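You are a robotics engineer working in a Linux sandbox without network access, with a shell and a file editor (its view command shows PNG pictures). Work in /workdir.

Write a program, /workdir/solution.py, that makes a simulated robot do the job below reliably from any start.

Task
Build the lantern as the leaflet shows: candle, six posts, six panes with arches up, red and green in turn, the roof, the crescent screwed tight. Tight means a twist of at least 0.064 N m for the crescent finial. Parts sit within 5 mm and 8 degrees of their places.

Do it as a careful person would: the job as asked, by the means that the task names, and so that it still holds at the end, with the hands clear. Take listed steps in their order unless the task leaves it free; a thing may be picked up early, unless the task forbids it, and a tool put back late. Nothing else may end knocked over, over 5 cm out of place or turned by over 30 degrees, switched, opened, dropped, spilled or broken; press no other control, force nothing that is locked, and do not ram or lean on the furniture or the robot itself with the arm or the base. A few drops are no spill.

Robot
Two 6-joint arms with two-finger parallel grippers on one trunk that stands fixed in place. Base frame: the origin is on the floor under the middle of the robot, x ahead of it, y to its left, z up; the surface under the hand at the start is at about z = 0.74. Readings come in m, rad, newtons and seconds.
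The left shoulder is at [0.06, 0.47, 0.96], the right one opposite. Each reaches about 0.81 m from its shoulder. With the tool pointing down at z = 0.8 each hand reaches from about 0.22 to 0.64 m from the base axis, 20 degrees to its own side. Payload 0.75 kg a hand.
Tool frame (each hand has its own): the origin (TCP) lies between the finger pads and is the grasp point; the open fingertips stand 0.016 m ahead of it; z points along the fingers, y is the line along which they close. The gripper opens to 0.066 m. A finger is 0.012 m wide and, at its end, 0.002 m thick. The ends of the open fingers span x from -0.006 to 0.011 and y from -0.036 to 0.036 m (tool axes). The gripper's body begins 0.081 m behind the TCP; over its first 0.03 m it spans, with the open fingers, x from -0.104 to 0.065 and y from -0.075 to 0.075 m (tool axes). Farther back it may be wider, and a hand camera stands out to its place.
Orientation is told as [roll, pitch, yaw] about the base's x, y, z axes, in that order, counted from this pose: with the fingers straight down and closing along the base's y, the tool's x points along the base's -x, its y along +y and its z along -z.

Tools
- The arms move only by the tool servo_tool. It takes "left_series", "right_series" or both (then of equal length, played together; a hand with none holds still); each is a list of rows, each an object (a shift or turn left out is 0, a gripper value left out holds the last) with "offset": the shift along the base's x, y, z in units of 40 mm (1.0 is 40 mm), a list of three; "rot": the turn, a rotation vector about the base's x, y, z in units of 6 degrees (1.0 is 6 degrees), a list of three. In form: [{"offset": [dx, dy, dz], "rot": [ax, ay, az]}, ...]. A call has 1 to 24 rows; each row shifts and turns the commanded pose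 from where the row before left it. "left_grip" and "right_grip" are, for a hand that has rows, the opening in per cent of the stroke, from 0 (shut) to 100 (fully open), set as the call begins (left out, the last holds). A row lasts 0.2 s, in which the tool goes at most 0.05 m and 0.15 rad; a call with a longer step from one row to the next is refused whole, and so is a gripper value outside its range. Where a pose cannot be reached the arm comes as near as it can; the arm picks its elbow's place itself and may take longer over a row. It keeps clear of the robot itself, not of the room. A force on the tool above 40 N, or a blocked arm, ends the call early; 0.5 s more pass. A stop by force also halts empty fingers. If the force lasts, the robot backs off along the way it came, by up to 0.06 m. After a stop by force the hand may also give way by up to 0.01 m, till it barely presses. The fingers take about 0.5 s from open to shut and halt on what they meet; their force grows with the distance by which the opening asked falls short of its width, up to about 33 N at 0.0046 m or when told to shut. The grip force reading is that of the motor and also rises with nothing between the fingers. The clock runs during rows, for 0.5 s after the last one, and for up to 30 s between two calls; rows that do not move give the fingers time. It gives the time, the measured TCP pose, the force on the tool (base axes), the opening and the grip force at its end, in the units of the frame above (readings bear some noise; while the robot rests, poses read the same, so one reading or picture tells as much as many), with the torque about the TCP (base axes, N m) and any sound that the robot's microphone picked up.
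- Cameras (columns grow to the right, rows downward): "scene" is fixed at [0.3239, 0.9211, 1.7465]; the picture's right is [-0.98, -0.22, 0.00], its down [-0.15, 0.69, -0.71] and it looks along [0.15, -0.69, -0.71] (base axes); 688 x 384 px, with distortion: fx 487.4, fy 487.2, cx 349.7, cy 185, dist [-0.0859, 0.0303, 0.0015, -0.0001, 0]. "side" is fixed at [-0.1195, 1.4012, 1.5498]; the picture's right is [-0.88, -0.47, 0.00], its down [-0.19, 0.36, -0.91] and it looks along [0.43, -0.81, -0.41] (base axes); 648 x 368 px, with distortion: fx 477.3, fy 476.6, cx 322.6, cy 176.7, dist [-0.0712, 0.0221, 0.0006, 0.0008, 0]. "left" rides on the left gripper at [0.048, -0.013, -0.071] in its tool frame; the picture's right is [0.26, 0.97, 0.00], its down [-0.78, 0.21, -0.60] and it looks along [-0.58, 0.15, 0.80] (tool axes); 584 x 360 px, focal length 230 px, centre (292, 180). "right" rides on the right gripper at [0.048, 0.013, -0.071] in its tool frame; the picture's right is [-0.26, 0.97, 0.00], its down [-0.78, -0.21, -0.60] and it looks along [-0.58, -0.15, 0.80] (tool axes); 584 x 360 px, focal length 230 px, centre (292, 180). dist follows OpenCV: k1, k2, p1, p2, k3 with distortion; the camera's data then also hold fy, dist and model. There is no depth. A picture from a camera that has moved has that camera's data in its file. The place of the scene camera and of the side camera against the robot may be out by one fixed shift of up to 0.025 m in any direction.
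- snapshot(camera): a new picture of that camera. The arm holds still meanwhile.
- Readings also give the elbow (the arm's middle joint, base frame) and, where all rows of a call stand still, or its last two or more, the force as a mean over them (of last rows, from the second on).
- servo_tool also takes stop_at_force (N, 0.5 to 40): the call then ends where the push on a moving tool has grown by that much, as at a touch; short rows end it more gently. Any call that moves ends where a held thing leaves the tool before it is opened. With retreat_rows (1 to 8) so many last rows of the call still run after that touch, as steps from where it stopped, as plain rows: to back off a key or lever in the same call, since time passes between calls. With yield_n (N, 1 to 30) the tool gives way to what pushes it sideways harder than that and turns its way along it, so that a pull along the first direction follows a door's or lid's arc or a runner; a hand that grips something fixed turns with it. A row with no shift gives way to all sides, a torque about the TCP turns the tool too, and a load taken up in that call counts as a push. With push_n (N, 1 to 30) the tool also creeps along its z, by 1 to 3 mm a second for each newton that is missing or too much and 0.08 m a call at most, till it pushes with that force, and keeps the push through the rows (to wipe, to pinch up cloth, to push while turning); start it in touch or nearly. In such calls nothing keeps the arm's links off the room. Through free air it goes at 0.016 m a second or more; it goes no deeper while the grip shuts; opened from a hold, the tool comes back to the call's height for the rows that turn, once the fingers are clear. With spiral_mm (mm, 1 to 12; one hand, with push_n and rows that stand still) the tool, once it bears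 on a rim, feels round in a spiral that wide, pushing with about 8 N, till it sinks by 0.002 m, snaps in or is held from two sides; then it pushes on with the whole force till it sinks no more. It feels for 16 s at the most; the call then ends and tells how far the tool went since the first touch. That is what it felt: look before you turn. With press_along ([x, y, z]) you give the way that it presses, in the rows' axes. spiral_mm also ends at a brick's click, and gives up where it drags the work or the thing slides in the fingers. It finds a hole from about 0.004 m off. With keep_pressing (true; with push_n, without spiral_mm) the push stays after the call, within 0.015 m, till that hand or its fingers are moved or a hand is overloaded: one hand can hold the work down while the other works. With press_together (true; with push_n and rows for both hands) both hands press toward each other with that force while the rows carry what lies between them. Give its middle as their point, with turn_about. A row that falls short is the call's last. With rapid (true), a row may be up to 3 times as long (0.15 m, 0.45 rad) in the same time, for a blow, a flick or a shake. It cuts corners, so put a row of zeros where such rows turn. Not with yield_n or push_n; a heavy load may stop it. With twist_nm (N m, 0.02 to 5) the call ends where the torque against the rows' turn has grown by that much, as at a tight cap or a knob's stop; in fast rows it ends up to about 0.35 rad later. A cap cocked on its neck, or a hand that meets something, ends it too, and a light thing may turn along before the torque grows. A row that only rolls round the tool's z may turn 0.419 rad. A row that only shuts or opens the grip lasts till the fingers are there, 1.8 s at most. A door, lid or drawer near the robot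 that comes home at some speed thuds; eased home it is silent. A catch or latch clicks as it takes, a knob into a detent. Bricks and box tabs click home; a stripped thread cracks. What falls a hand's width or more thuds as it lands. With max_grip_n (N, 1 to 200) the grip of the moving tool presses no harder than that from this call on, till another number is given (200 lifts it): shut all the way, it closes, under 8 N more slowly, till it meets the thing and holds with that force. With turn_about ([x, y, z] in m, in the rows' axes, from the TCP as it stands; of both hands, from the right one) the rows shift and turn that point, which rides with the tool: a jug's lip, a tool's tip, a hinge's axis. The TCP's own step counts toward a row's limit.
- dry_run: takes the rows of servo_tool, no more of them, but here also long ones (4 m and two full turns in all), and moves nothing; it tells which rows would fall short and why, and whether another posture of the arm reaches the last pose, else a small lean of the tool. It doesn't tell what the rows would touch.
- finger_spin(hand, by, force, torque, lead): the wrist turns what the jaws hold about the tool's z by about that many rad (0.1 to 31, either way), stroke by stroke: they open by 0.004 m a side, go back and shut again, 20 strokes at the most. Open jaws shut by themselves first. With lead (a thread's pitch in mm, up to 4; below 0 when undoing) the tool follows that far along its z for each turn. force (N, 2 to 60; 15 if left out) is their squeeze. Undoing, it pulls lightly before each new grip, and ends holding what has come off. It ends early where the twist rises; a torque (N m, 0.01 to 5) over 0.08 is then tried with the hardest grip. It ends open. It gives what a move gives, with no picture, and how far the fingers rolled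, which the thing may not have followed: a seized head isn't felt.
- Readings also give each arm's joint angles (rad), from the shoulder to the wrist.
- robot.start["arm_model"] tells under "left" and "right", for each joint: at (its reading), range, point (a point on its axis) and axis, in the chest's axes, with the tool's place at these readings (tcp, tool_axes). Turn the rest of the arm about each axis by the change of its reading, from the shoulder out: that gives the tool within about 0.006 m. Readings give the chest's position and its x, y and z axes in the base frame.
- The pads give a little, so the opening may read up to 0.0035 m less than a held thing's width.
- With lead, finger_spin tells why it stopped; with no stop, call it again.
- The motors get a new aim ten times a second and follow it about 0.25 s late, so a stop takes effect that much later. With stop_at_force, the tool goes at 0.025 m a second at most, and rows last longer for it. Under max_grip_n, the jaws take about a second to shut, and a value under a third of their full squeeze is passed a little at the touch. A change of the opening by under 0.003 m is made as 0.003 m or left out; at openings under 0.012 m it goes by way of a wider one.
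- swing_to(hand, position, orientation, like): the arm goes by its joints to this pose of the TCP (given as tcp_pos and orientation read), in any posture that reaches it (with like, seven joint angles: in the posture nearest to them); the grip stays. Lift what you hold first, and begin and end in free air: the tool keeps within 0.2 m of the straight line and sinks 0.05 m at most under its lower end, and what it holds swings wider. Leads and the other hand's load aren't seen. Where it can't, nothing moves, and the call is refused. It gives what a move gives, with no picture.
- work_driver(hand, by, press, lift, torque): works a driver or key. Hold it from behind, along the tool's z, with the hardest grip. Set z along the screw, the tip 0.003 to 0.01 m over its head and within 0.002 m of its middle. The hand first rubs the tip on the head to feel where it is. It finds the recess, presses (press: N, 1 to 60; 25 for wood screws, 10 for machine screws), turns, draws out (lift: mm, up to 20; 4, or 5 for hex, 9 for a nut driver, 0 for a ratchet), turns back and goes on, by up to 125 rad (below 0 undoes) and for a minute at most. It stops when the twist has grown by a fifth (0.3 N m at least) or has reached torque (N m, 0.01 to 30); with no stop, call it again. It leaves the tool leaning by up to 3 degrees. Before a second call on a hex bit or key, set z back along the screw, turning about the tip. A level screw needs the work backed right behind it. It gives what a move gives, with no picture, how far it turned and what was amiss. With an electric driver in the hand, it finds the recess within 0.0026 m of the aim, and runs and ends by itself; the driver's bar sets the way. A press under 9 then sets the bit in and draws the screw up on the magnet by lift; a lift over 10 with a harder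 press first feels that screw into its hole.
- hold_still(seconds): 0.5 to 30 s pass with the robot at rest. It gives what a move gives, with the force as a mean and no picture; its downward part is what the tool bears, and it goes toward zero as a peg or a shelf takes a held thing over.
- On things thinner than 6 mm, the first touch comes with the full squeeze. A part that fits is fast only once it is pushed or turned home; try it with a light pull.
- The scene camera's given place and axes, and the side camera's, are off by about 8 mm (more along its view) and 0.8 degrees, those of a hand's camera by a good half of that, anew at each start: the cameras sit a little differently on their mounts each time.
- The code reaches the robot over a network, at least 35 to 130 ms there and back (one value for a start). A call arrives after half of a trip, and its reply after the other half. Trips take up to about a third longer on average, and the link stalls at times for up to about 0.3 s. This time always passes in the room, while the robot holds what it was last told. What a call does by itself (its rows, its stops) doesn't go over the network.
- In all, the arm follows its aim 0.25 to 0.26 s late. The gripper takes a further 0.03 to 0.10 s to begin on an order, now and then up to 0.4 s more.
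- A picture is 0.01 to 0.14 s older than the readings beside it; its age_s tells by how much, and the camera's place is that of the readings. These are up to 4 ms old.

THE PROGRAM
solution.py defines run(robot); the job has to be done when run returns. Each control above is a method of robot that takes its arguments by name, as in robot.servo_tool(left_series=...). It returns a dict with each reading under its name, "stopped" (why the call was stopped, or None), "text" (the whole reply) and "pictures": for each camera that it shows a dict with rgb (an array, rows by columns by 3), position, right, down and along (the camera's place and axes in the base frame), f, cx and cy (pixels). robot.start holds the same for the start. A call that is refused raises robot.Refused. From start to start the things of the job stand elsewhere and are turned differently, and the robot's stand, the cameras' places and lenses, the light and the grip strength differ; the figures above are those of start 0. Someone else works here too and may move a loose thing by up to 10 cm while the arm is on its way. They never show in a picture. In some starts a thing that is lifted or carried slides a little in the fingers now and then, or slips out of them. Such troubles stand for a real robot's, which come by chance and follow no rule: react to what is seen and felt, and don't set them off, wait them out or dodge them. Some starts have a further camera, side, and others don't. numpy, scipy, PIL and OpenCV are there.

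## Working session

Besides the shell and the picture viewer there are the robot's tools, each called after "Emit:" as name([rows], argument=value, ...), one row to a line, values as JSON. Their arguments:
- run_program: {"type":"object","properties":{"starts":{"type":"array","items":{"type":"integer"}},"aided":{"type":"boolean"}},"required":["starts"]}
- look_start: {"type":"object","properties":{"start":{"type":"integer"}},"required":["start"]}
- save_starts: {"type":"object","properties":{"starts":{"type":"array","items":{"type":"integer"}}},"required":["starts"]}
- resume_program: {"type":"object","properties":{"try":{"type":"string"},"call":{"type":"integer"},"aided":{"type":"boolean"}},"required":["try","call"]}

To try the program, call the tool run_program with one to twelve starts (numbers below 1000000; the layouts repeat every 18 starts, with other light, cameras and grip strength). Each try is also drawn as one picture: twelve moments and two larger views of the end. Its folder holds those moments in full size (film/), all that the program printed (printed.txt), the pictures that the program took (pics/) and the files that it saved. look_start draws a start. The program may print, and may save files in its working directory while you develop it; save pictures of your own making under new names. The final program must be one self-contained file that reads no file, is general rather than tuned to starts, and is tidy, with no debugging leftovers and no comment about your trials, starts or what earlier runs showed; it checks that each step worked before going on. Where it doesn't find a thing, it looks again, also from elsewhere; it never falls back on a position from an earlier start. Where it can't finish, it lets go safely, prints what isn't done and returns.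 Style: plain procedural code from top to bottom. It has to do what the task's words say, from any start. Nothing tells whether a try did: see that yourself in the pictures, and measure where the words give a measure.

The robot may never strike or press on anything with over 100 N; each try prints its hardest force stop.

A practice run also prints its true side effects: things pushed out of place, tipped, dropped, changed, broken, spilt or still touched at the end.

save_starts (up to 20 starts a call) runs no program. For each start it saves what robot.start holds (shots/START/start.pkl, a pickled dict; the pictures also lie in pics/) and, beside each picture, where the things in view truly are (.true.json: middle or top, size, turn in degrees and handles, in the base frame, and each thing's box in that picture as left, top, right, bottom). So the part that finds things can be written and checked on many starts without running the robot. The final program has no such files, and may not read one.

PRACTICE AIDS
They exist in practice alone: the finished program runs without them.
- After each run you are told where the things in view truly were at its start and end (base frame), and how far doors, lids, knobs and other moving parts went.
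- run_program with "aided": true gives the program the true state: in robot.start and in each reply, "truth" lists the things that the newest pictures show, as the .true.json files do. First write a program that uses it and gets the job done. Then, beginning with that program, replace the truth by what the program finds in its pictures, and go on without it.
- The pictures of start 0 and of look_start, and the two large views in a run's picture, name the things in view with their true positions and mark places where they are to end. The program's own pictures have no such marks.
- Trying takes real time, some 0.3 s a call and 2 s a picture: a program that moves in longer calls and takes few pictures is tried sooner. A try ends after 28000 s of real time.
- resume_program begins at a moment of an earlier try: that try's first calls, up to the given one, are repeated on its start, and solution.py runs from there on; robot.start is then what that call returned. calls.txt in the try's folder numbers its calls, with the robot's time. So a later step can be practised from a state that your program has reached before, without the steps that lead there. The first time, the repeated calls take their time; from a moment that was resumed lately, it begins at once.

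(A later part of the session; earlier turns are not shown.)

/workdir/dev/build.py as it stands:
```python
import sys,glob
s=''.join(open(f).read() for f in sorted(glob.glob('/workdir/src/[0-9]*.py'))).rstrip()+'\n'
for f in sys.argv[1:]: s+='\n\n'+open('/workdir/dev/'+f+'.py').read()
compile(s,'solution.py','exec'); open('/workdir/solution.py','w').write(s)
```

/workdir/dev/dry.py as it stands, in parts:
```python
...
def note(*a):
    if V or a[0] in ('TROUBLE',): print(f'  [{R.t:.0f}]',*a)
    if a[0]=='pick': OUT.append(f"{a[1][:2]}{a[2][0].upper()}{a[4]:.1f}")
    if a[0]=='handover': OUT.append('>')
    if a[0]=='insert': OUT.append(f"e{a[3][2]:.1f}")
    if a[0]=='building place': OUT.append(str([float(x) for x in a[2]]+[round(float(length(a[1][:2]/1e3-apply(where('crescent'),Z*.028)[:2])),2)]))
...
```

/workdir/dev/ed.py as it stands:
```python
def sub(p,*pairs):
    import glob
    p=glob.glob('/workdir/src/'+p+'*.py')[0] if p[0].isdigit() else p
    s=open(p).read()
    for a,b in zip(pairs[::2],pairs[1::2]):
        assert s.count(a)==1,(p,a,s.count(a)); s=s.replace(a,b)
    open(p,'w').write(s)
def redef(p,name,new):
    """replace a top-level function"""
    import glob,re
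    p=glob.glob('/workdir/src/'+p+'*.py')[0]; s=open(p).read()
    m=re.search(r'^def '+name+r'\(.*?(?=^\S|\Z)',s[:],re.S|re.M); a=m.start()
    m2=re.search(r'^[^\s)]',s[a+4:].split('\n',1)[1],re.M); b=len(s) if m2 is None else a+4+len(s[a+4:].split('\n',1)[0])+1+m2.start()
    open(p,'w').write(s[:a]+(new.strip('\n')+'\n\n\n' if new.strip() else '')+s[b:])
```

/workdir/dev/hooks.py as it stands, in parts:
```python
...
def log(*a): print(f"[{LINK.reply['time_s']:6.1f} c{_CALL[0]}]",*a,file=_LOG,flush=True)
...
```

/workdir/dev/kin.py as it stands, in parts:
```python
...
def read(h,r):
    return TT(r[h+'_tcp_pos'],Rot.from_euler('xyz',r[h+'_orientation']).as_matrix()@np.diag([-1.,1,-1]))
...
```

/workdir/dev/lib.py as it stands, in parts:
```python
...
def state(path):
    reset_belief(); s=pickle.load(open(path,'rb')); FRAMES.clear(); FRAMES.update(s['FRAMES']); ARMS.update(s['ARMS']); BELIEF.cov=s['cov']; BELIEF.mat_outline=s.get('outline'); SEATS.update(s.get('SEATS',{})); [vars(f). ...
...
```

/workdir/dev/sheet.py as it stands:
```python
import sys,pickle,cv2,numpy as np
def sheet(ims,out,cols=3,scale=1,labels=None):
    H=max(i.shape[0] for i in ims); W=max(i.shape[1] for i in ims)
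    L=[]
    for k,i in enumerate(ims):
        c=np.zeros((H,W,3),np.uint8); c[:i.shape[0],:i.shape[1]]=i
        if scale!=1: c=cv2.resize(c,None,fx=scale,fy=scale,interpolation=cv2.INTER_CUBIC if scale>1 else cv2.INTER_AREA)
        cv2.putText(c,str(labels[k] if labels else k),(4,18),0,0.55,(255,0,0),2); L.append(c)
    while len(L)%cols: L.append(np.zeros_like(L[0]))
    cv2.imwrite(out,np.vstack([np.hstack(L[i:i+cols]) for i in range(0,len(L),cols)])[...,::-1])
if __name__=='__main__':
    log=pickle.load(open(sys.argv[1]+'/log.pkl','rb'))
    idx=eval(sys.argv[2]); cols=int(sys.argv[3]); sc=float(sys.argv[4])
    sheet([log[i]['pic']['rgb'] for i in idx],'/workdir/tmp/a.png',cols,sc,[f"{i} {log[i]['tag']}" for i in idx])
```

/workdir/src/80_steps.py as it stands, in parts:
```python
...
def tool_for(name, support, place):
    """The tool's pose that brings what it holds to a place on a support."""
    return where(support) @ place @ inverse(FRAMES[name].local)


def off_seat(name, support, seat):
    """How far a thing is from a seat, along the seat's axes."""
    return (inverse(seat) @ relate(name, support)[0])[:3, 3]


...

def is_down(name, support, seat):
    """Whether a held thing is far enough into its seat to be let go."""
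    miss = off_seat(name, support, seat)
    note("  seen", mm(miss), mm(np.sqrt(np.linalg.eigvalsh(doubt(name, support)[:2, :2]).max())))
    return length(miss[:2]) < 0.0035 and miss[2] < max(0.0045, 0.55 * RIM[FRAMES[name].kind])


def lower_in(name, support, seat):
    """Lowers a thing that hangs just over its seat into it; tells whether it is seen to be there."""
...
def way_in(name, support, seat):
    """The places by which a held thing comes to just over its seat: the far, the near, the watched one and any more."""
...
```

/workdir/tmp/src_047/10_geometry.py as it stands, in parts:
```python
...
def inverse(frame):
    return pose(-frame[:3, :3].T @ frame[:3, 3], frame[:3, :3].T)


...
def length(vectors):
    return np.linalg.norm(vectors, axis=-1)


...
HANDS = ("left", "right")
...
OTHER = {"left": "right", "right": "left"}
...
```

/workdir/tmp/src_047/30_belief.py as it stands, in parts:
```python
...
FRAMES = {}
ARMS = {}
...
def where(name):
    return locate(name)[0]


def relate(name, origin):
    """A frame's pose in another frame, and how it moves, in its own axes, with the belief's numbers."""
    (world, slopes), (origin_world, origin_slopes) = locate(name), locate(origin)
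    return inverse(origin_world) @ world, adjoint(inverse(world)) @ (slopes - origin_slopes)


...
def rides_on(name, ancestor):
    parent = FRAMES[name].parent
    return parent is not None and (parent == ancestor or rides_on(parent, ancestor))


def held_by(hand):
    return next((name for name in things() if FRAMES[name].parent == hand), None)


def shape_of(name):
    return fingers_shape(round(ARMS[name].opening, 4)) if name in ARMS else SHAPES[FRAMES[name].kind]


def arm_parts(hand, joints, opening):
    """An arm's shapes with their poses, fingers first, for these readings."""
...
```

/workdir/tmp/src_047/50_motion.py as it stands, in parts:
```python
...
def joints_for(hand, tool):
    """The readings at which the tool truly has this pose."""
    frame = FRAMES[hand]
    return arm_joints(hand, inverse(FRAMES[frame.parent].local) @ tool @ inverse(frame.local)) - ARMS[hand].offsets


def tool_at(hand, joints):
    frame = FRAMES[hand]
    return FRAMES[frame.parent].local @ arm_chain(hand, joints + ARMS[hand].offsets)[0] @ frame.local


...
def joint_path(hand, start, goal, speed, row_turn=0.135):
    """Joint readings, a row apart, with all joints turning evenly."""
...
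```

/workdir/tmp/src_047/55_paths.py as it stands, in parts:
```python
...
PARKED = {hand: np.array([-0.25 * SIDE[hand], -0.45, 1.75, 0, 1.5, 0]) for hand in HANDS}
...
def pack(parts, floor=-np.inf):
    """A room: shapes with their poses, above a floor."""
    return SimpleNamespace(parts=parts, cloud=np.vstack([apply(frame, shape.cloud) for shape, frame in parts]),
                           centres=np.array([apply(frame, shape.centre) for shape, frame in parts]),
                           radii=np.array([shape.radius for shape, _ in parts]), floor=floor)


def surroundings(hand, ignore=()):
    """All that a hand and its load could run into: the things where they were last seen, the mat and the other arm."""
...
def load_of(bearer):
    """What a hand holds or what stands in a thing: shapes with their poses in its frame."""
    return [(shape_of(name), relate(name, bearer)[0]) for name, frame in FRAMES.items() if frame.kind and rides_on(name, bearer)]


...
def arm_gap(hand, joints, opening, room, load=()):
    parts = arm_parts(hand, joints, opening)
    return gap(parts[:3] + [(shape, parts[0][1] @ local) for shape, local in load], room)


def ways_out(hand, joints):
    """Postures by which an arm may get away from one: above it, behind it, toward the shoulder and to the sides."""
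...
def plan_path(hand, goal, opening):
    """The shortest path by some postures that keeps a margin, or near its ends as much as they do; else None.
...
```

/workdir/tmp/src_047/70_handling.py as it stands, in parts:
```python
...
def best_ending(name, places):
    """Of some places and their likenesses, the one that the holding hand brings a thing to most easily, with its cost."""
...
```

```bash
cd /workdir; grep -n "" runs/049_start263/log.txt | sed -n '/CHECKPOINT base/,/seat post 0/p' | cut -c1-150 | head -90; cat dev/show.py
```

```text
118:[ 223.0 c136] CHECKPOINT base call 136
119:[ 223.0 c136] endings post 0 {'left': [0.08, 0.08, 0.21], 'right': [0.75, 0.85, 0.87]}
120:[ 231.3 c138]   shot 33 left post rack 0.70/74/s0.6
121:[ 231.3 c138]   shot 33 left post 3 0.83/60/s0.7
122:[ 231.3 c138] pick post 3 left lean 0.19 [  1.2   -0.69 107.43] [-0.48  0.34  1.79  0.02  0.84  0.02]
123:[ 235.6 c140]   shot 34 left post rack 0.70/62/s0.7
124:[ 235.6 c140]   shot 34 left post 3 0.81/60/s2.0
125:[ 238.3 c142] at grip post 3 [-0.7  -0.25 -0.27  1.32 -0.36 -3.82]
126:[ 239.2 c143] gripped 10.6 12.0
127:[ 240.8 c145]   shot 35 left post 3 0.76/65/s0.9
128:[ 240.8 c145] insert post 3 left [-0.79  0.71  1.13  0.05  1.13 -0.19]
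129:[ 243.9 c147]   shot 36 left base 0.79/206/s1.3
130:[ 243.9 c147]   shot 36 left post 3 0.76/66/s1.8
131:[ 243.9 c147] side False True
132:[ 250.0 c149]   shot 37 right base 0.81/458/s1.4
133:[ 250.0 c149]   shot 37 right post 3 0.90/58/s2.7
134:[ 252.2 c152]   shot 38 left base 0.78/209/s1.2
135:[ 252.2 c152]   shot 38 left post 3 0.75/66/s2.1
136:[ 252.2 c153]   shot 39 right base 0.81/441/s0.6
137:[ 252.2 c153]   shot 39 right post 3 0.89/59/s0.8
138:[ 252.2 c153] hover post 3 [-0.94  0.25 22.48]
139:[ 255.5 c156]   feel 1 [-0.97  0.67 20.87] [ 2.6  -1.44 22.15]
140:[ 258.4 c159]   feel 1 [ 1.74 -1.82 25.14] [ 1.81 -1.43 20.24]
141:[ 261.3 c162]   feel 1 [-1.85  1.37 17.98] [ 0.86 -2.01 18.63]
142:[ 264.2 c165]   feel 2 [ 0.86 -0.23 19.43] [ 3.76 -2.69 20.17]
143:[ 267.2 c168]   feel 3 [ 1.87 -2.88 23.22] [ 4.42 -5.27 19.17]
144:[ 270.0 c171]   feel 4 [ 1.25  0.45 18.81] [ 4.9  -2.01 18.82]
145:[ 272.9 c174]   feel 5 [-0.83  0.51 19.76] [ 3.65 -4.19 18.92]
146:[ 275.8 c177]   feel 6 [ 3.14 -2.72 19.2 ] [ 3.41 -3.25 19.01]
147:[ 278.7 c180]   feel 6 [-1.74  2.03 15.86] [ 0.85  0.49 13.66]
148:[ 280.1 c181]   down [ 3.86 -0.97 -0.65] [2.3, -3.0, 3.7]
149:[ 280.1 c182]   shot 40 left base 0.76/203/s1.2
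150:[ 280.1 c182]   shot 40 left post 3 0.81/50/s0.7
151:[ 280.1 c183]   shot 41 right base 0.81/438/s1.1
152:[ 280.1 c183]   shot 41 right post 3 0.92/41/s2.2
153:[ 280.1 c183]   seen [ 1.94 -0.1  -0.4 ] 0.78
154:[ 280.1 c183] side True True
155:[ 288.9 c186]   shot 42 right base 0.80/468/s1.1
156:[ 288.9 c186]   shot 42 right post 3 0.78/44/s1.9
157:[ 288.9 c186]   seen [ 0.76 -0.19 -0.68] 0.57
158:[ 292.6 c190]   shot 43 right base 0.79/463/s0.7
159:[ 292.6 c190]   shot 43 right post 3 0.84/59/s0.5
160:[ 292.6 c191]   shot 44 left base 0.79/201/s1.7
161:[ 292.6 c191]   shot 44 left post 3 0.78/60/s0.5
162:[ 292.6 c191] TRUTH post 3 [0.434, 0.137] pos r68 z821 t0
163:[ 292.6 c191] seat post 3 [ 0.06  0.14 -0.28 -0.43 -4.46 -0.01]
164:[ 292.6 c191] TRUTH post 3 [0.434, 0.137] pos r68 z821 t0
165:[ 292.6 c191] seat post 3 [ 0.06  0.14 -0.28 -0.43 -4.46 -0.01]
166:[ 292.6 c191] endings post 0 {'left': [0.03, 0.08, 0.2], 'right': []}
167:[ 299.4 c193]   shot 45 left post rack 0.72/146/s1.6
168:[ 299.4 c193]   shot 45 left post 0 0.86/60/s0.6
169:[ 299.4 c193] pick post 0 left lean 0.19 [  1.2   -0.69 107.43] [-0.54  0.2   2.02  0.02  0.76 -0.04]
170:[ 301.5 c195]   shot 46 left post rack 0.67/113/s0.9
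171:[ 301.5 c195]   shot 46 left post 0 0.84/60/s1.6
172:[ 304.2 c197] at grip post 0 [-0.51 -0.29 -0.18  3.23  1.91 -2.45]
173:[ 305.2 c198] gripped 10.8 12.0
174:[ 306.8 c200]   shot 47 left post 0 0.60/64/s1.4
175:[ 306.8 c200] insert post 0 left [-0.66  0.69  1.18  0.03  1.1  -0.05]
176:[ 309.7 c202]   shot 48 left base 0.68/131/s0.9
177:[ 309.7 c202]   shot 48 left post 0 X0.54/65/s4.0
178:[ 309.7 c202] side False True
179:[ 313.4 c204]   shot 49 right base 0.80/387/s1.3
180:[ 313.4 c204]   shot 49 right post 0 0.84/54/s1.8 MOVED
181:[ 317.9 c209]   shot 50 left base 0.65/75/s0.8
182:[ 317.9 c209]   shot 50 left post 0 0.65/65/s3.8 MOVED
183:[ 317.9 c210]   shot 51 right base 0.79/378/s2.1
184:[ 317.9 c210]   shot 51 right post 0 0.81/58/s2.7
185:[ 321.2 c213] side True True
186:[ 323.6 c215]   shot 52 right base 0.81/392/s1.0
187:[ 323.6 c215]   shot 52 right post 0 0.65/44/s2.6 MOVED
188:[ 323.6 c215] hover post 0 [-11.7    7.88  29.66]
189:[ 327.6 c218]   feel 0 [-0.62  0.9  25.58] [-10.09   4.24  10.81]
190:[ 329.3 c219]   down [ 5.9  -5.48  7.71] [7.9, -4.7, 19.0]
191:[ 329.3 c220]   shot 53 left base none
192:[ 329.3 c220]   shot 53 left post 0 0.83/32/s4.0 MOVED
193:[ 329.3 c221]   shot 54 right base 0.81/377/s0.3
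194:[ 329.3 c221]   shot 54 right post 0 0.69/28/s2.4 MOVED
195:[ 329.3 c221]   seen [-26.07  14.09   1.67] 0.93
196:[ 329.3 c221] side True True
197:[ 334.1 c223]   shot 55 right base 0.74/356/s1.5
198:[ 334.1 c223]   shot 55 right post 0 0.80/51/s3.1
199:[ 334.1 c223]   seen [-26.75  16.22   0.68] 0.89
200:[ 336.8 c225] TROUBLE install the left arm cannot go straight there
201:[ 338.6 c228]   shot 56 left post 0 0.92/27/s1.3
202:[ 339.6 c230]   shot 57 right base 0.74/373/s1.4
203:[ 339.6 c230] endings post 0 {'left': [0.03, 0.08, 0.2], 'right': []}
204:[ 339.6 c230] insert post 0 left [-0.35  0.71  1.41 -1.1   1.13  1.89]
205:[ 344.6 c232]   shot 58 left base none
206:[ 344.6 c232]   shot 58 left post 0 0.91/27/s1.0
207:[ 344.6 c232] side False True
"""show.py run n:name,name ... -> /tmp/s.png ; fits anew from the saved belief"""
exec(open('/workdir/dev/lib.py').read())
run=sys.argv[1]; ims=[]; N=int(os.environ.get('N',420))
for a in sys.argv[2:]:
    n,_,names=a.partition(':'); shot=load(run,int(n)); raw=names.endswith('!'); names=names.rstrip('!')
    if not names: ims.append(square(shot.rgb,N)); continue
    fits=[fit_thing(shot,k) for k in names.split(',')]; print(n,[None if f is None else (round(f.quality,2),len(f.trust),round(f.surprise,1),(f.step*1e3).round(1)) for f in fits])
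    u=np.vstack([f.edges.pixels for f in fits if f is not None]+[np.zeros((0,2))])
    if not len(u): ims.append(square(shot.rgb,N)); continue
    c=(u.min(0)+u.max(0))/2; r=(u.max(0)-u.min(0)).max()/2+12; box=np.r_[np.maximum(c-r,0),np.minimum(c+r,shot.size)]
    ims.append(drawfit(shot,[] if raw else fits,N,box))
k=max(1,1300//N); H=[max(i.shape[0] for i in ims[j:j+k]) for j in range(0,len(ims),k)]; out=np.zeros((sum(H),N*min(k,len(ims))+2,3),np.uint8)
for i,im in enumerate(ims): y=sum(H[:i//k]); out[y:y+im.shape[0],i%k*N:i%k*N+im.shape[1]]=im
cv2.imwrite('/tmp/s.png',out[...,::-1])
```

```bash
cd /workdir; grep -n "" runs/049_start263/log.txt | sed -n '208,240p' | cut -c1-150; N=430 python3 dev/show.py 049_start263 47 48 49 50 51 52 53 54 55 56 57 59; awk '$1>=205 && $1<=232' runs/049_start263/servo.txt | cut -c1-220
```

```text
208:[ 344.6 c233]   shot 59 right base 0.74/361/s2.0
209:[ 344.6 c233]   shot 59 right post 0 0.89/65/s3.2
210:[ 348.6 c237]   shot 60 left base none
211:[ 348.6 c237]   shot 60 left post 0 0.92/26/s1.0
212:[ 348.6 c238]   shot 61 right base 0.74/362/s1.2
213:[ 348.6 c238]   shot 61 right post 0 0.86/64/s1.1
214:[ 348.6 c238] side True True
215:[ 353.1 c240]   shot 62 right base 0.78/367/s1.8
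216:[ 353.1 c240]   shot 62 right post 0 0.91/64/s0.9
217:[ 353.1 c240] hover post 0 [ 1.41  1.5  26.87]
218:[ 356.2 c243]   feel 0 [ 0.45  0.42 30.15] [ 1.01  0.86 23.22]
219:[ 358.1 c245]   feel 0 [ 0.38  0.33 23.23] [ 1.    0.99 20.87]
220:[ 361.0 c248]   feel 0 [ 0.25 -0.15 21.9 ] [-0.06  0.23 17.94]
221:[ 361.9 c249]   feel 0 [-0.06  0.23 17.94] [ 0.17 -0.03 13.71]
222:[ 363.4 c250]   down [0.69 0.07 0.48] [3.4, 0.3, 4.1]
223:[ 363.4 c251]   shot 63 left base none
224:[ 363.4 c251]   shot 63 left post 0 0.92/26/s0.5
225:[ 363.4 c252]   shot 64 right base 0.79/353/s0.9
226:[ 363.4 c252]   shot 64 right post 0 0.92/50/s1.2
227:[ 363.4 c252]   seen [0.26 0.55 0.88] 0.66
228:[ 363.4 c252] side True True
229:[ 366.7 c254]   shot 65 right base 0.82/161/s0.7
230:[ 366.7 c254]   shot 65 right post 0 0.92/47/s0.9
231:[ 366.7 c254]   seen [0.53 0.43 0.98] 0.64
232:[ 371.4 c258]   shot 66 right base 0.80/163/s0.4
233:[ 371.4 c258]   shot 66 right post 0 0.90/53/s0.6
234:[ 371.4 c259]   shot 67 left base none
235:[ 371.4 c259]   shot 67 left post 0 0.85/36/s0.6
236:[ 371.4 c259] TRUTH post 0 [0.433, 0.137] pos r68 z821 t0; pos r68 z821 t0
237:[ 371.4 c259] seat post 0 [ 0.18  0.04 -0.16 -0.42  3.3  -0.  ]
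238:[ 371.4 c259] TRUTH post 0 [0.433, 0.137] pos r68 z821 t0; pos r68 z821 t0
239:[ 371.4 c259] seat post 0 [ 0.18  0.04 -0.16 -0.42  3.3  -0.  ]
240:[ 371.4 c259] endings post 1 {'left': [0.01, 0.02, 0.09], 'right': [0.26, 0.51, 0.53]}
205 left 3 -0.6639 0.5748 1.2767 0.0284 0.9959 -0.0479 -0.6675 0.5346 1.281 0.0288 0.987 -0.0495 -0.0013 0.0052 -0.01 -0.0037 -0.0011 0.0019 0.0106 13.3 -9.8 0.9
206 left 2 -0.6674 0.5758 1.2836 0.0339 0.9623 -0.0549 -0.6673 0.585 1.2949 0.0279 0.967 -0.0513 -0.0014 0.0065 -0.0067 -0.0031 -0.003 0.0019 0.0108 5.6 -3.3 12.8
207 left 3 -0.6673 0.5756 1.2856 0.03 0.9672 -0.044 -0.6635 0.5932 1.3044 0.0239 0.9817 -0.0416 -0.0014 0.0147 0.0029 -0.0031 0.0056 0.0056 0.0108 8.0 -6.8 18.3
208 left 2 -0.6611 0.5785 1.2884 0.0259 0.9763 -0.0452 -0.6609 0.6016 1.3123 0.024 0.9865 -0.0526 0.0012 0.0231 0.0108 -0.0035 0.0104 0.0006 0.0108 3.9 -2.5 17.8
211 left 2 -0.6607 0.5824 1.2931 0.0298 0.9419 -0.0476 -0.6659 0.596 1.3109 0.024 0.9392 -0.0516 -0.0012 0.025 0.0165 -0.0035 0.0078 -0.0035 0.0108 4.4 -1.8 14.6
212 left 2 -0.6612 0.5832 1.2947 0.0284 0.9324 -0.0483 -0.6683 0.596 1.3109 0.024 0.928 -0.0516 -0.002 0.025 0.0165 -0.0035 0.0048 -0.0035 0.0108 2.0 0.7 13.3
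213 left 2 -0.6618 0.5844 1.2973 0.0285 0.9186 -0.0472 -0.6689 0.596 1.3109 0.024 0.9229 -0.0516 -0.0033 0.025 0.0165 -0.0035 0.0023 -0.0035 0.0108 7.2 -3.4 14.3
214 right 6 0.8688 0.6085 1.2733 0.1509 0.6396 -0.6286 0.8703 0.6001 1.2638 0.1556 0.6392 -0.6291 0.0015 0.0028 -0.0079 0.0015 -0.0035 0.002 0.066 -9.9 -12.3 -1.4
216 left 2 -0.6641 0.5915 1.3015 0.033 0.8754 -0.0501 -0.6696 0.596 1.3109 0.024 0.8682 -0.0516 -0.004 0.025 0.0165 -0.0035 0.0043 -0.0035 0.0108 -0.6 3.1 8.5
217 left 2 -0.6646 0.5953 1.3012 0.0331 0.8609 -0.049 -0.671 0.596 1.312 0.027 0.8572 -0.0516 -0.0038 0.025 0.0165 -0.0035 0.0009 -0.0035 0.0108 5.5 -2.5 8.9
218 left 6 -0.6658 0.4441 1.6775 0.0375 0.4474 -0.0698 -0.6648 0.4088 1.6849 0.0271 0.4395 -0.0605 -0.004 0.025 0.0165 -0.0035 0.0003 -0.0035 0.0106 9.9 -8.0 0.4
219 left 6 -0.6632 0.4646 1.6868 0.0171 0.3492 -0.0387 -0.6647 0.4935 1.7104 0.0267 0.3668 -0.0546 -0.004 0.025 0.0165 -0.0035 0.0003 -0.0035 0.0106 7.9 -4.7 19.0
222 right 16 1.1223 0.7163 1.5724 -1.9145 0.3121 2.0506 1.1275 0.7108 1.5774 -1.9137 0.3219 2.0539 0.0003 0.0006 -0.0052 0.0049 -0.0034 -0.0013 0.066 0.4 2.3 2.8
224 left 2 -0.6627 0.4663 1.6878 0.0094 0.3464 -0.0279 -0.6673 0.4664 1.7041 0.0198 0.3474 -0.048 -0.004 0.025 0.0165 -0.0035 0.0003 -0.0035 0.0106 3.8 -2.1 9.5
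225 left 5 -0.6638 0.454 1.6828 0.0022 0.4146 -0.0243 -0.6673 0.4073 1.6747 0.0105 0.4144 -0.0366 -0.004 0.025 0.0165 -0.0035 0.0003 -0.0035 0.0106 0.1 -0.1 -5.7
226 left 2 -0.6659 0.4534 1.6829 0.0126 0.4172 -0.0372 -0.6678 0.4429 1.6919 0.0024 0.4135 -0.0301 -0.004 0.0135 0.0091 0.0002 -0.0011 -0.0058 0.0106 -0.2 -0.1 3.6
227 left 1 -0.6654 0.4534 1.6829 0.0092 0.4172 -0.032 -0.6678 0.4429 1.6919 0.0024 0.4135 -0.0301 -0.004 0.0135 0.0091 0.0002 -0.0011 -0.0058 0.0106 0.6 1.4 4.3
229 right 2 1.1227 0.7181 1.5758 -1.8917 0.3097 2.0314 1.1245 0.6927 1.5731 -1.9164 0.3156 2.0559 0.0021 0.001 -0.0027 0.0039 0.0027 -0.0004 0.066 -1.3 -2.0 -0.1
231 left 16 -0.3554 0.6562 1.4048 -1.0609 1.1641 1.806 -0.3519 0.6506 1.3925 -1.0687 1.1728 1.8062 -0.004 0.0135 0.0091 0.0002 -0.0011 -0.0058 0.0106 -6.3 0.7 1.1
```

View /tmp/s.png

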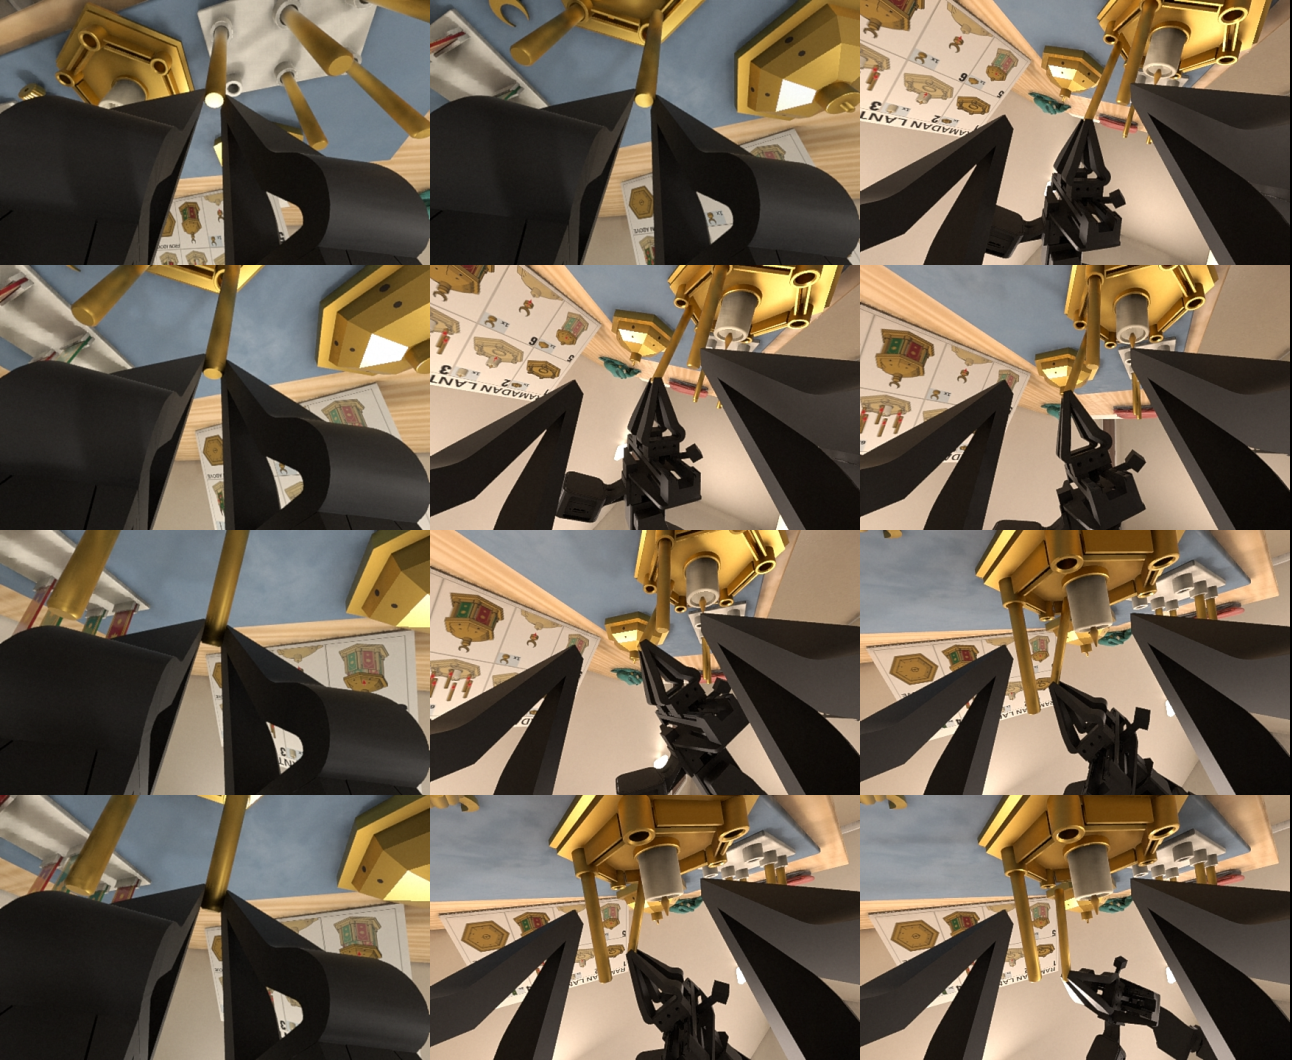

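```bash
cd /workdir; python3 - <<'EOF'
import glob,re,numpy as np
R=[]
for f in glob.glob('runs/049_*/log.txt')+glob.glob('runs/042_*/log.txt')+glob.glob('runs/046_*/log.txt'):
    L=[l.split('] ',1)[-1].strip() for l in open(f)]
    for i,b in enumerate(L):
        if m:=re.match(r'hover (\w+)[ \d]*\[(.*)\]',b):
            v=np.array(m[2].split(),float); s=next((x for x in L[i:] if x.startswith('seen')),'')
            R.append((m[1],np.hypot(*v[:2]),v[2],f[5:17],s))
for k in ('post','pane','candle','roof'):
    a=np.array([(r[1],r[2]) for r in R if r[0]==k]); print(k,len(a),np.percentile(a[:,0],[50,90,97,100]).round(1),np.percentile(a[:,1],[0,3,50,97,100]).round(1))
for r in R:
    if r[1]>3: print(r)
EOF
sed -n '/^def insert/,/^def expect_in/p' src/80_steps.py
```

```text
post 169 [ 0.7  1.6  2.2 14.3] [18.6 20.8 24.3 26.9 30.1]
pane 143 [0.8 1.6 2.2 3.2] [14.8 15.6 17.  19.6 20.4]
candle 30 [ 0.7  1.   3.4 13.4] [ 9.3  9.7 11.3 22.6 31.2]
roof 21 [0.7 1.  1.1 1.2] [15.8 15.8 17.7 19.1 19.4]
('pane', np.float64(3.221878334139885), np.float64(16.7), '049_start262', 'seen [ 0.14  0.07 -0.4 ] 0.63')
('post', np.float64(14.106183041489288), np.float64(29.66), '049_start263', 'seen [-26.07  14.09   1.67] 0.93')
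('candle', np.float64(13.389622847563706), np.float64(31.19), '042_start232', '')
('post', np.float64(14.31000349405967), np.float64(20.77), '046_start239', 'seen [-15.93  10.85   5.16]')
('post', np.float64(6.164778990361293), np.float64(26.79), '046_start239', 'seen [ 0.83 -0.81  0.48]')
('post', np.float64(13.51240171102088), np.float64(20.97), '046_start239', 'seen [ 0.47 -0.36  1.62]')
def insert(name, support, seat):
    """Puts a held thing into a seat and lets go of it."""
    hand = FRAMES[name].parent
    far, near, watched, *more = way_in(name, support, seat)
    note("insert", name, hand, joints_for(hand, tool_for(name, support, seat)))
    bring_over(name, support, seat, far)
    for _ in range(4):
        move_straight(hand, tool_for(name, support, near))
        hover(name, support, watched, 0.001)
        if all(settle(hand, tool_for(name, support, place), FRAMES[name].local[:3, 3], 0.0012) < 0.004 for place in more):
            if more:
                watch(hand, name, support)
            if is_blurred(name, support):
                look_from_side(name, support, seat)
            note("hover", name, mm(off_seat(name, support, seat)))
            if lower_in(name, support, seat):
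                return release(name, support, seat)
        relax(hand)
        move_straight(hand, shift(z=max(0.005, watched[2, 3] - relate(name, support)[0][2, 3])) @ where(hand), 0.04)
        slacken(name, 0.001)
    raise Trouble(f"the {FRAMES[name].kind} does not go into its seat")


def expect_in(name, support, seat):
```

```bash
cd /workdir; cat > /tmp/p.py <<'EOF'
exec(open('/workdir/dev/ed.py').read())
sub('80','''def is_down(name, support, seat):''','''def is_over(name, support, seat):
    """Whether a held thing hangs upright and plumb over its seat."""
    note("  tilt", np.arccos(min(1, relate(name, support)[0][:3, 2] @ seat[:3, 2])))
    return length(off_seat(name, support, seat)[:2]) < 0.004 and relate(name, support)[0][:3, 2] @ seat[:3, 2] > np.cos(0.12)


def is_down(name, support, seat):''',
'''            if lower_in(name, support, seat):
''','''            if is_over(name, support, seat) and lower_in(name, support, seat):
''')
EOF
python3 /tmp/p.py; (timeout 400 python3 dev/dry.py 7 > /tmp/a.txt 2>&1 & timeout 400 python3 dev/dry.py 16 > /tmp/b.txt 2>&1; wait); tail -n 2 /tmp/a.txt /tmp/b.txt; python3 dev/build.py hooks full
```

```text
==> /tmp/a.txt <==
  [582] TROUBLE install no free path for the right arm
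7 cpu 159 sim 585 shots 177 | caR0.4 e1.1 | [0.51, 0.563, 0.14] | poL0.4 e1.3 poL0.2 e1.2 poL0.2 e1.3 poL0.0 e1.4 poL0.0 e1.5 poL0.0 e1.6 | paR0.6 e0.9 paR1.0 > e1.2 paR0.4 e1.4 paR0.2 e1.2 paR0.0 e1.3 paR0.0 e1.2 e1.2 e1.2 e1.2 e1.2 e1.2 e1.2 FAILED no free path for the right arm

==> /tmp/b.txt <==
16 cpu 89 sim 764 shots 217 | caR0.6 e1.2 | [0.506, 0.579, 0.31] | poL0.4 e1.4 poL0.2 e1.3 poL0.2 e1.3 poL0.0 e1.4 poL0.0 e1.5 poL0.0 e1.6 | paR1.0 > e1.7 paR1.0 > e1.3 paR0.4 e1.3 paR0.4 e1.3 paR0.2 e1.3 paR0.2 e1.3 | roL0.2 e1.4 | crR0.3 > thread | |
```

```bash
cd /workdir; cat dev/dry.py; cat /tmp/a.txt | tail -12
```

```text
"""dry.py layouts... : the job with a mock robot and perfect sight"""
exec(open('/workdir/dev/lib.py').read())
import json,traceback
_gl=glob;_js=json
H=open('/workdir/dev/hooks.py').read(); exec(H[H.index('KIND='):H.index('_run=None')])
np.set_printoptions(precision=2)
V=int(os.environ.get('V',0)); OUT=[]
def mm(v): return (np.asarray(v)*1e3).round(1)
def note(*a):
    if V or a[0] in ('TROUBLE',): print(f'  [{R.t:.0f}]',*a)
    if a[0]=='pick': OUT.append(f"{a[1][:2]}{a[2][0].upper()}{a[4]:.1f}")
    if a[0]=='handover': OUT.append('>')
    if a[0]=='insert': OUT.append(f"e{a[3][2]:.1f}")
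    if a[0]=='building place': OUT.append(str([float(x) for x in a[2]]+[round(float(length(a[1][:2]/1e3-apply(where('crescent'),Z*.028)[:2])),2)]))
def checkpoint(t): OUT.append('|')
class Mock:
    Refused=RuntimeError
    def __init__(s,n):
        s.start=pickle.load(open(f'/workdir/shots/{n}/start.pkl','rb')); s.t=0; s.w={h:.066 for h in HANDS}; s.next=0; s.shots=0
        s.q={h:arm_joints(h,rd(h,s.start)) for h in HANDS}; s.c={h:arm_chain(h,s.q[h])[0] for h in HANDS}
    def reply(s):
        r=dict(stopped=None,time_s=s.t,text='')
        for h in HANDS:
            T=arm_chain(h,s.q[h])[0]; r[h+'_tcp_pos']=T[:3,3]; r[h+'_orientation']=Rotation.from_matrix(T[:3,:3]@FINGERS_DOWN).as_euler('xyz'); r[h+'_gripper_width']=s.w[h]; r[h+'_ft_force']=0; r[h+'_moment']=np.array([0,0,.3*('crescent' in FRAMES and FRAMES['crescent'].parent=='roof' and nut_height()<-.0003)])
        return r
    def go(s,h): a=arm_joints(h,s.c[h]); r=np.eye(6)[1]*length((arm_chain(h,a-.05*np.eye(6)[1]*-.5)[1][4]-SHOULDER[h])[:2]); a=a-SHOULDER_SAG*r; p=PLAY+SHOULDER_PLAY*r; s.q[h]=np.clip(s.q[h],a-p,a+p)
    def servo_tool(s,**k):
        for h in HANDS:
            for row in k.get(h+'_series',[]):
                o=np.array(row.get('offset',(0,0,0)))*.04; r=np.array(row.get('rot',(0,0,0)))*ROW_TURN; assert length(o)<=.05 and length(r)<=.15
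                s.c[h]=pose(s.c[h][:3,3]+o,turn(r)@s.c[h][:3,:3]); s.go(h); s.t+=.2
            if h+'_grip' in k: s.w[h]=k[h+'_grip']*.00066 or (s.next-.0013)
        s.t+=.6; return s.reply()
    def swing_to(s,hand,position,orientation,like):
        s.c[hand]=pose(position,Rotation.from_euler('xyz',orientation).as_matrix()@FINGERS_DOWN); s.go(hand); return s.reply()
    def snapshot(s,camera): s.shots+=1; s.t+=.2; return dict(pictures=s.start['pictures'])
def see(shot,name):
    e=visible_edges(shot,shape_of(name),relate(name,shot.camera)[0],obstacles(shot,name)); ok=len(e.slopes)>=20
    if V>1: print('     see',shot.hand,name,len(e.slopes))
    if ok: accept(shot,name,SimpleNamespace(weight=e.slopes.T@e.slopes*.6,pull=np.zeros(6)))
    return ok
LAST={}
_gh=get_hold
def get_hold(*a): LAST['get_hold']=a; return _gh(*a)
_tr=travel
def travel(*a): LAST['travel']=a; return _tr(*a)
_take=take
def take(hand,name,grip,width): R.next=width; _take(hand,name,grip,width)
_tm=take_moon
def take_moon(hand): R.next=.003; _tm(hand)
_st=start_thread
def start_thread(): _st(); OUT.append('thread')
def search(name,shots=()): raise Trouble('search '+name)
def add_things(): pass
def survey():
    for hand in HANDS: swing(hand,PARKED[hand])
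    from_truth(truth_list(S)); c=FRAMES['post rack'].local; a=wrap(heading(c[:3,0]),np.pi); p=FRAMES['pane rack'].local[:3,3]
    ys=[FRAMES[n].local[1,3]+d for n,d in (('post rack',.09),('roof',.09))]; y=(max(ys)+p[1]-.085)/2
    BELIEF.mat_outline=apply(shift(*c[:3,3])@spin(Z,a),rectangle(-.068,.262,-.657,.193,0))[:,:2]
    for h in HANDS:
        for v in OVERVIEWS[:3]: see(take_overview(h,v),'base')
        park(h)
if __name__=='__main__':
  for S in map(int,sys.argv[1:]):
    R=Mock(S); OUT.clear(); t=time.time()
    try: connect(R); SEATS.clear(); build(); [park(h) for h in HANDS]
    except Trouble as e: OUT.append('FAILED '+str(e)); pickle.dump(dict(FRAMES=FRAMES,ARMS=ARMS,cov=BELIEF.cov,outline=BELIEF.mat_outline,SEATS=SEATS,LAST=LAST),open(f'/tmp/fail{S}.pkl','wb'))
    print(S,f'cpu {time.time()-t:.0f} sim {R.t:.0f} shots {R.shots}',' '.join(OUT),flush=True)
  [564] TROUBLE install no free path for the right arm
  [567] TROUBLE install no free path for the right arm
  [570] TROUBLE install no free path for the right arm
  [573] TROUBLE install no free path for the right arm
  [576] TROUBLE install no free path for the right arm
  [579] TROUBLE install no free path for the right arm
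  [582] TROUBLE install no free path for the right arm
7 cpu 159 sim 585 shots 177 | caR0.4 e1.1 | [0.51, 0.563, 0.14] | poL0.4 e1.3 poL0.2 e1.2 poL0.2 e1.3 poL0.0 e1.4 poL0.0 e1.5 poL0.0 e1.6 | paR0.6 e0.9 paR1.0 > e1.2 paR0.4 e1.4 paR0.2 e1.2 paR0.0 e1.3 paR0.0 e1.2 e1.2 e1.2 e1.2 e1.2 e1.2 e1.2 FAILED no free path for the right arm
```

```bash
cd /workdir; cat > /tmp/q.py <<'EOF'
exec(open('/workdir/dev/lib.py').read())
np.set_printoptions(precision=2)
s=state('/tmp/fail7.pkl'); print({h:(ARMS[h].joints,held_by(h),where(h)[:3,3]) for h in HANDS}); print(s['LAST']['travel'],PARKED)
hand,joints=s['LAST']['travel'][:2]
for h,g in ((hand,joints),('left',PARKED['left'])):
    room,load=surroundings(h),load_of(h); print(h,'start gap',arm_gap(h,ARMS[h].joints,ARMS[h].opening,room,load),'goal gap',arm_gap(h,g,ARMS[h].opening,room,load), 'goal tool',tool_at(h,g)[:3,3])
    print(plan_path(h,g,ARMS[h].opening) is not None)
    names=[n for n,f in FRAMES.items() if f.kind and not rides_on(n,h)]
    for j in (ARMS[h].joints,g):
        print('  ',[(n,round(1e3*arm_gap(h,j,ARMS[h].opening,pack([(shape_of(n),where(n))]),load),1)) for n in names if arm_gap(h,j,ARMS[h].opening,pack([(shape_of(n),where(n))]),load)<.02], 'arm',arm_gap(h,j,ARMS[h].opening,pack(arm_parts(OTHER[h],ARMS[OTHER[h]].joints,.066)),load))
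print(held_by('right'),relate(held_by('right'),'base')[0], where('base')[:3,3])
EOF
python3 /tmp/q.py; V=1 timeout 500 python3 dev/dry.py 7 2>&1 | grep -B25 -m1 TROUBLE | cut -c1-170
```

```text
{'left': (array([-0.25, -0.45,  1.75,  0.  ,  1.5 , -0.  ]), None, array([0.33, 0.4 , 1.15])), 'right': (array([ 0.41,  0.43,  1.53,  0.  ,  1.18, -1.16]), 'pane 2', array([ 0.48, -0.29,  0.89]))}
('left', array([-0.25, -0.45,  1.75,  0.  ,  1.5 ,  0.  ])) {'left': array([-0.25, -0.45,  1.75,  0.  ,  1.5 ,  0.  ]), 'right': array([ 0.25, -0.45,  1.75,  0.  ,  1.5 ,  0.  ])}
left start gap 0.03 goal gap 0.03 goal tool [0.33 0.4  1.15]
True
   [] arm 0.03
   [] arm 0.03
left start gap 0.03 goal gap 0.03 goal tool [0.33 0.4  1.15]
True
   [] arm 0.03
   [] arm 0.03
pane 2 [[-0.9  -0.44 -0.    0.36]
 [ 0.44 -0.9  -0.    0.01]
 [ 0.   -0.    1.    0.04]
 [ 0.    0.    0.    1.  ]] [0.32 0.03 0.75]
  [507]   seen [ 0.  0. -1.] 0.4
  [511] seat pane 4 [ 0. -0.  0.  0.  0.  0.]
  [511] seat pane 4 [ 0. -0.  0.  0.  0.  0.]
  [511] endings pane 1 {'left': [0.16, 0.2, 0.28], 'right': [0.03, 0.07, 0.12]}
  [515] pick pane 1 right lean 0.0 [  3.   0. 102.] [ 0.48  0.29  1.89  0.    0.97 -1.09]
  [522] at grip pane 1 [-0. -0. -0.  0. -0. -0.]
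  [523] gripped 1.7 3.0
  [524] insert pane 1 right [ 1.04  0.64  1.27 -0.    1.23  1.12]
  [529] side False True
  [536] hover pane 1 [-0. -0. 17.]
  [536]   tilt 3.978330981011029e-06
  [537]   feel 0 [-0. -0. 17.] [ 0.  0. 14.]
  [538]   feel 0 [ 0.  0. 14.] [ 0.  0. 11.]
  [539]   feel 0 [ 0.  0. 11.] [0. 0. 8.]
  [540]   down [ 0.  0. -1.] 0
  [541]   seen [ 0.  0. -1.] 0.6
  [541] side True True
  [543]   seen [ 0.  0. -1.] 0.4
  [547] seat pane 1 [ 0. -0.  0.  0.  0. -0.]
  [547] seat pane 1 [ 0. -0.  0.  0.  0. -0.]
  [547] endings pane 2 {'left': [0.0, 0.02, 0.1], 'right': [0.03, 0.05, 0.12]}
  [551] pick pane 2 right lean 0.0 [  3.   0. 102.] [ 0.41  0.48  1.57  0.    1.09 -1.16]
  [558] at grip pane 2 [-0. -0. -0.  0. -0. -0.]
  [559] gripped 1.7 3.0
  [561] insert pane 2 right [ 1.17  0.67  1.21  0.    1.26 -0.85]
  [564] TROUBLE install no free path for the right arm
```

```bash
cd /workdir; cat > /tmp/q.py <<'EOF'
exec(open('/workdir/dev/lib.py').read())
np.set_printoptions(precision=3)
s=state('/tmp/fail7.pkl'); name='pane 2'; h='right'
names,places=s['LAST']['get_hold']; cost,goal=best_ending(name,places); seat=inverse(where('base'))@goal
far=way_in(name,'base',seat)[0]; g=joints_for(h,tool_for(name,'base',far)); print(cost,g,(inverse(seat)@far)[:3,3],seat[:3,3],'outside',np.sign(seat[:3, 1] @ seat[:3, 3]))
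room,load=surroundings(h),load_of(h); op=ARMS[h].opening
print('start',arm_gap(h,ARMS[h].joints,op,room,load),'goal',arm_gap(h,g,op,room,load))
names=[n for n,f in FRAMES.items() if f.kind and not rides_on(n,h)]
for j in (ARMS[h].joints,g):
    print('  ',[(n,round(1e3*arm_gap(h,j,op,pack([(shape_of(n),where(n))]),load),1)) for n in names if arm_gap(h,j,op,pack([(shape_of(n),where(n))]),load)<.02])
for j in ways_out(h,g): print(j,tool_at(h,j)[:3,3]-tool_at(h,g)[:3,3],round(1e3*arm_gap(h,j,op,room,load),1),[round(1e3*arm_gap(h,p,op,room,load),1) for p in joint_path(h,j,g,.06,.06)][-8:])
EOF
python3 /tmp/q.py
```

```text
0.02539501740348498 [ 1.212  0.538  1.308  0.     1.296 -0.809] [-0.     0.034  0.04 ] [ 0.    -0.059  0.012] outside 1.0
start 0.014092273078858852 goal 0.007790625095367432
   [('pane rack', 14.1)]
   []
[ 1.212  0.512  1.248  0.     1.382 -0.809] [-0.   -0.    0.03] 7.8 [7.6, 7.6, 7.8]
[ 1.212  0.495  1.175  0.     1.472 -0.809] [-0.   -0.    0.06] 26.0 [19.0, 9.0, 7.0, 7.1, 7.3, 7.8]
[ 1.212  0.49   1.05   0.     1.601 -0.809] [ 0.  -0.   0.1] 30.0 [24.3, 23.7, 23.5, 13.4, 7.6, 7.1, 6.8, 7.8]
[ 1.212  0.509  0.884  0.     1.749 -0.809] [-0.   -0.    0.14] 30.0 [20.6, 20.5, 20.6, 15.5, 9.2, 8.4, 7.0, 7.8]
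[ 1.212  0.558  0.627  0.     1.957 -0.809] [-0.002 -0.006  0.19 ] 30.0 [16.4, 16.8, 17.6, 13.4, 8.7, 9.1, 7.6, 7.8]
[ 1.212  0.429  0.627  0.     2.086 -0.809] [-0.019 -0.05   0.25 ] 30.0 [23.8, 23.3, 23.0, 16.3, 8.0, 7.4, 6.7, 7.8]
[ 1.212  0.5    1.201  0.     1.441 -0.809] [ 0.   -0.    0.05] 19.0 [9.0, 7.3, 7.3, 7.4, 7.8]
[ 1.212  0.49   1.05   0.     1.601 -0.809] [ 0.  -0.   0.1] 30.0 [24.3, 23.7, 23.5, 13.4, 7.6, 7.1, 6.8, 7.8]
[ 1.212  0.533  0.775  0.     1.833 -0.809] [ 0.   -0.    0.16] 30.0 [18.2, 18.4, 18.9, 14.4, 8.2, 9.1, 7.4, 7.8]
[ 1.212  0.331  1.61   0.     1.201 -0.809] [-0.021 -0.056  0.01 ] -12.9 [-9.3, -5.8, -2.3, 1.2, 3.8, 7.8]
[ 1.212  0.091  1.776  0.     1.274 -0.809] [-0.042 -0.112  0.06 ] 29.0 [10.6, 5.8, 0.6, -4.7, -1.4, 1.9, 4.2, 7.8]
[ 1.212 -0.043  1.468  0.     1.716 -0.809] [-0.053 -0.14   0.2  ] 30.0 [30.0, 30.0, 20.9, 10.7, 3.0, 3.9, 5.5, 7.8]
[ 1.212  0.784  0.835  0.     1.523 -0.809] [0.021 0.056 0.01 ] -1.4 [-1.2, -0.9, 4.3, 11.6, 9.9, 7.8]
[ 1.212  0.806  0.627  0.     1.709 -0.809] [0.021 0.057 0.06 ] -0.6 [-0.7, -0.5, -1.3, 1.3, 7.2, 11.8, 9.2, 7.8]
[ 1.212  0.537  0.627  0.     1.977 -0.809] [-0.005 -0.013  0.2  ] 30.0 [17.9, 18.2, 18.7, 13.5, 8.1, 9.2, 7.4, 7.8]
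[ 1.091  0.541  1.267  0.     1.334 -0.93 ] [ 0.056 -0.021  0.01 ] -1.1 [-0.1, -1.4, 4.6, 11.6, 14.7, 7.8]
[ 0.974  0.554  1.077  0.     1.511 -1.047] [ 0.112 -0.042  0.06 ] -0.7 [-1.4, 0.1, -1.1, -1.0, 2.4, 10.1, 13.9, 7.8]
[ 0.917  0.537  0.627  0.     1.977 -1.104] [ 0.119 -0.081  0.2  ] 30.0 [-0.8, -0.4, -1.2, 1.3, 7.0, 13.1, 11.9, 7.8]
[ 1.333  0.541  1.267  0.     1.334 -0.688] [-0.056  0.021  0.01 ] -21.0 [-22.7, -24.3, -19.6, -10.2, -1.0, 7.8]
[ 1.45   0.554  1.077  0.     1.511 -0.571] [-0.112  0.042  0.06 ] 29.0 [3.9, -1.1, -6.1, -11.1, -16.1, -9.4, -0.5, 7.8]
[ 1.507  0.537  0.627  0.     1.977 -0.514] [-0.143  0.017  0.2  ] 30.0 [30.0, 26.3, 16.7, 7.1, -2.5, -3.4, 2.3, 7.8]
```

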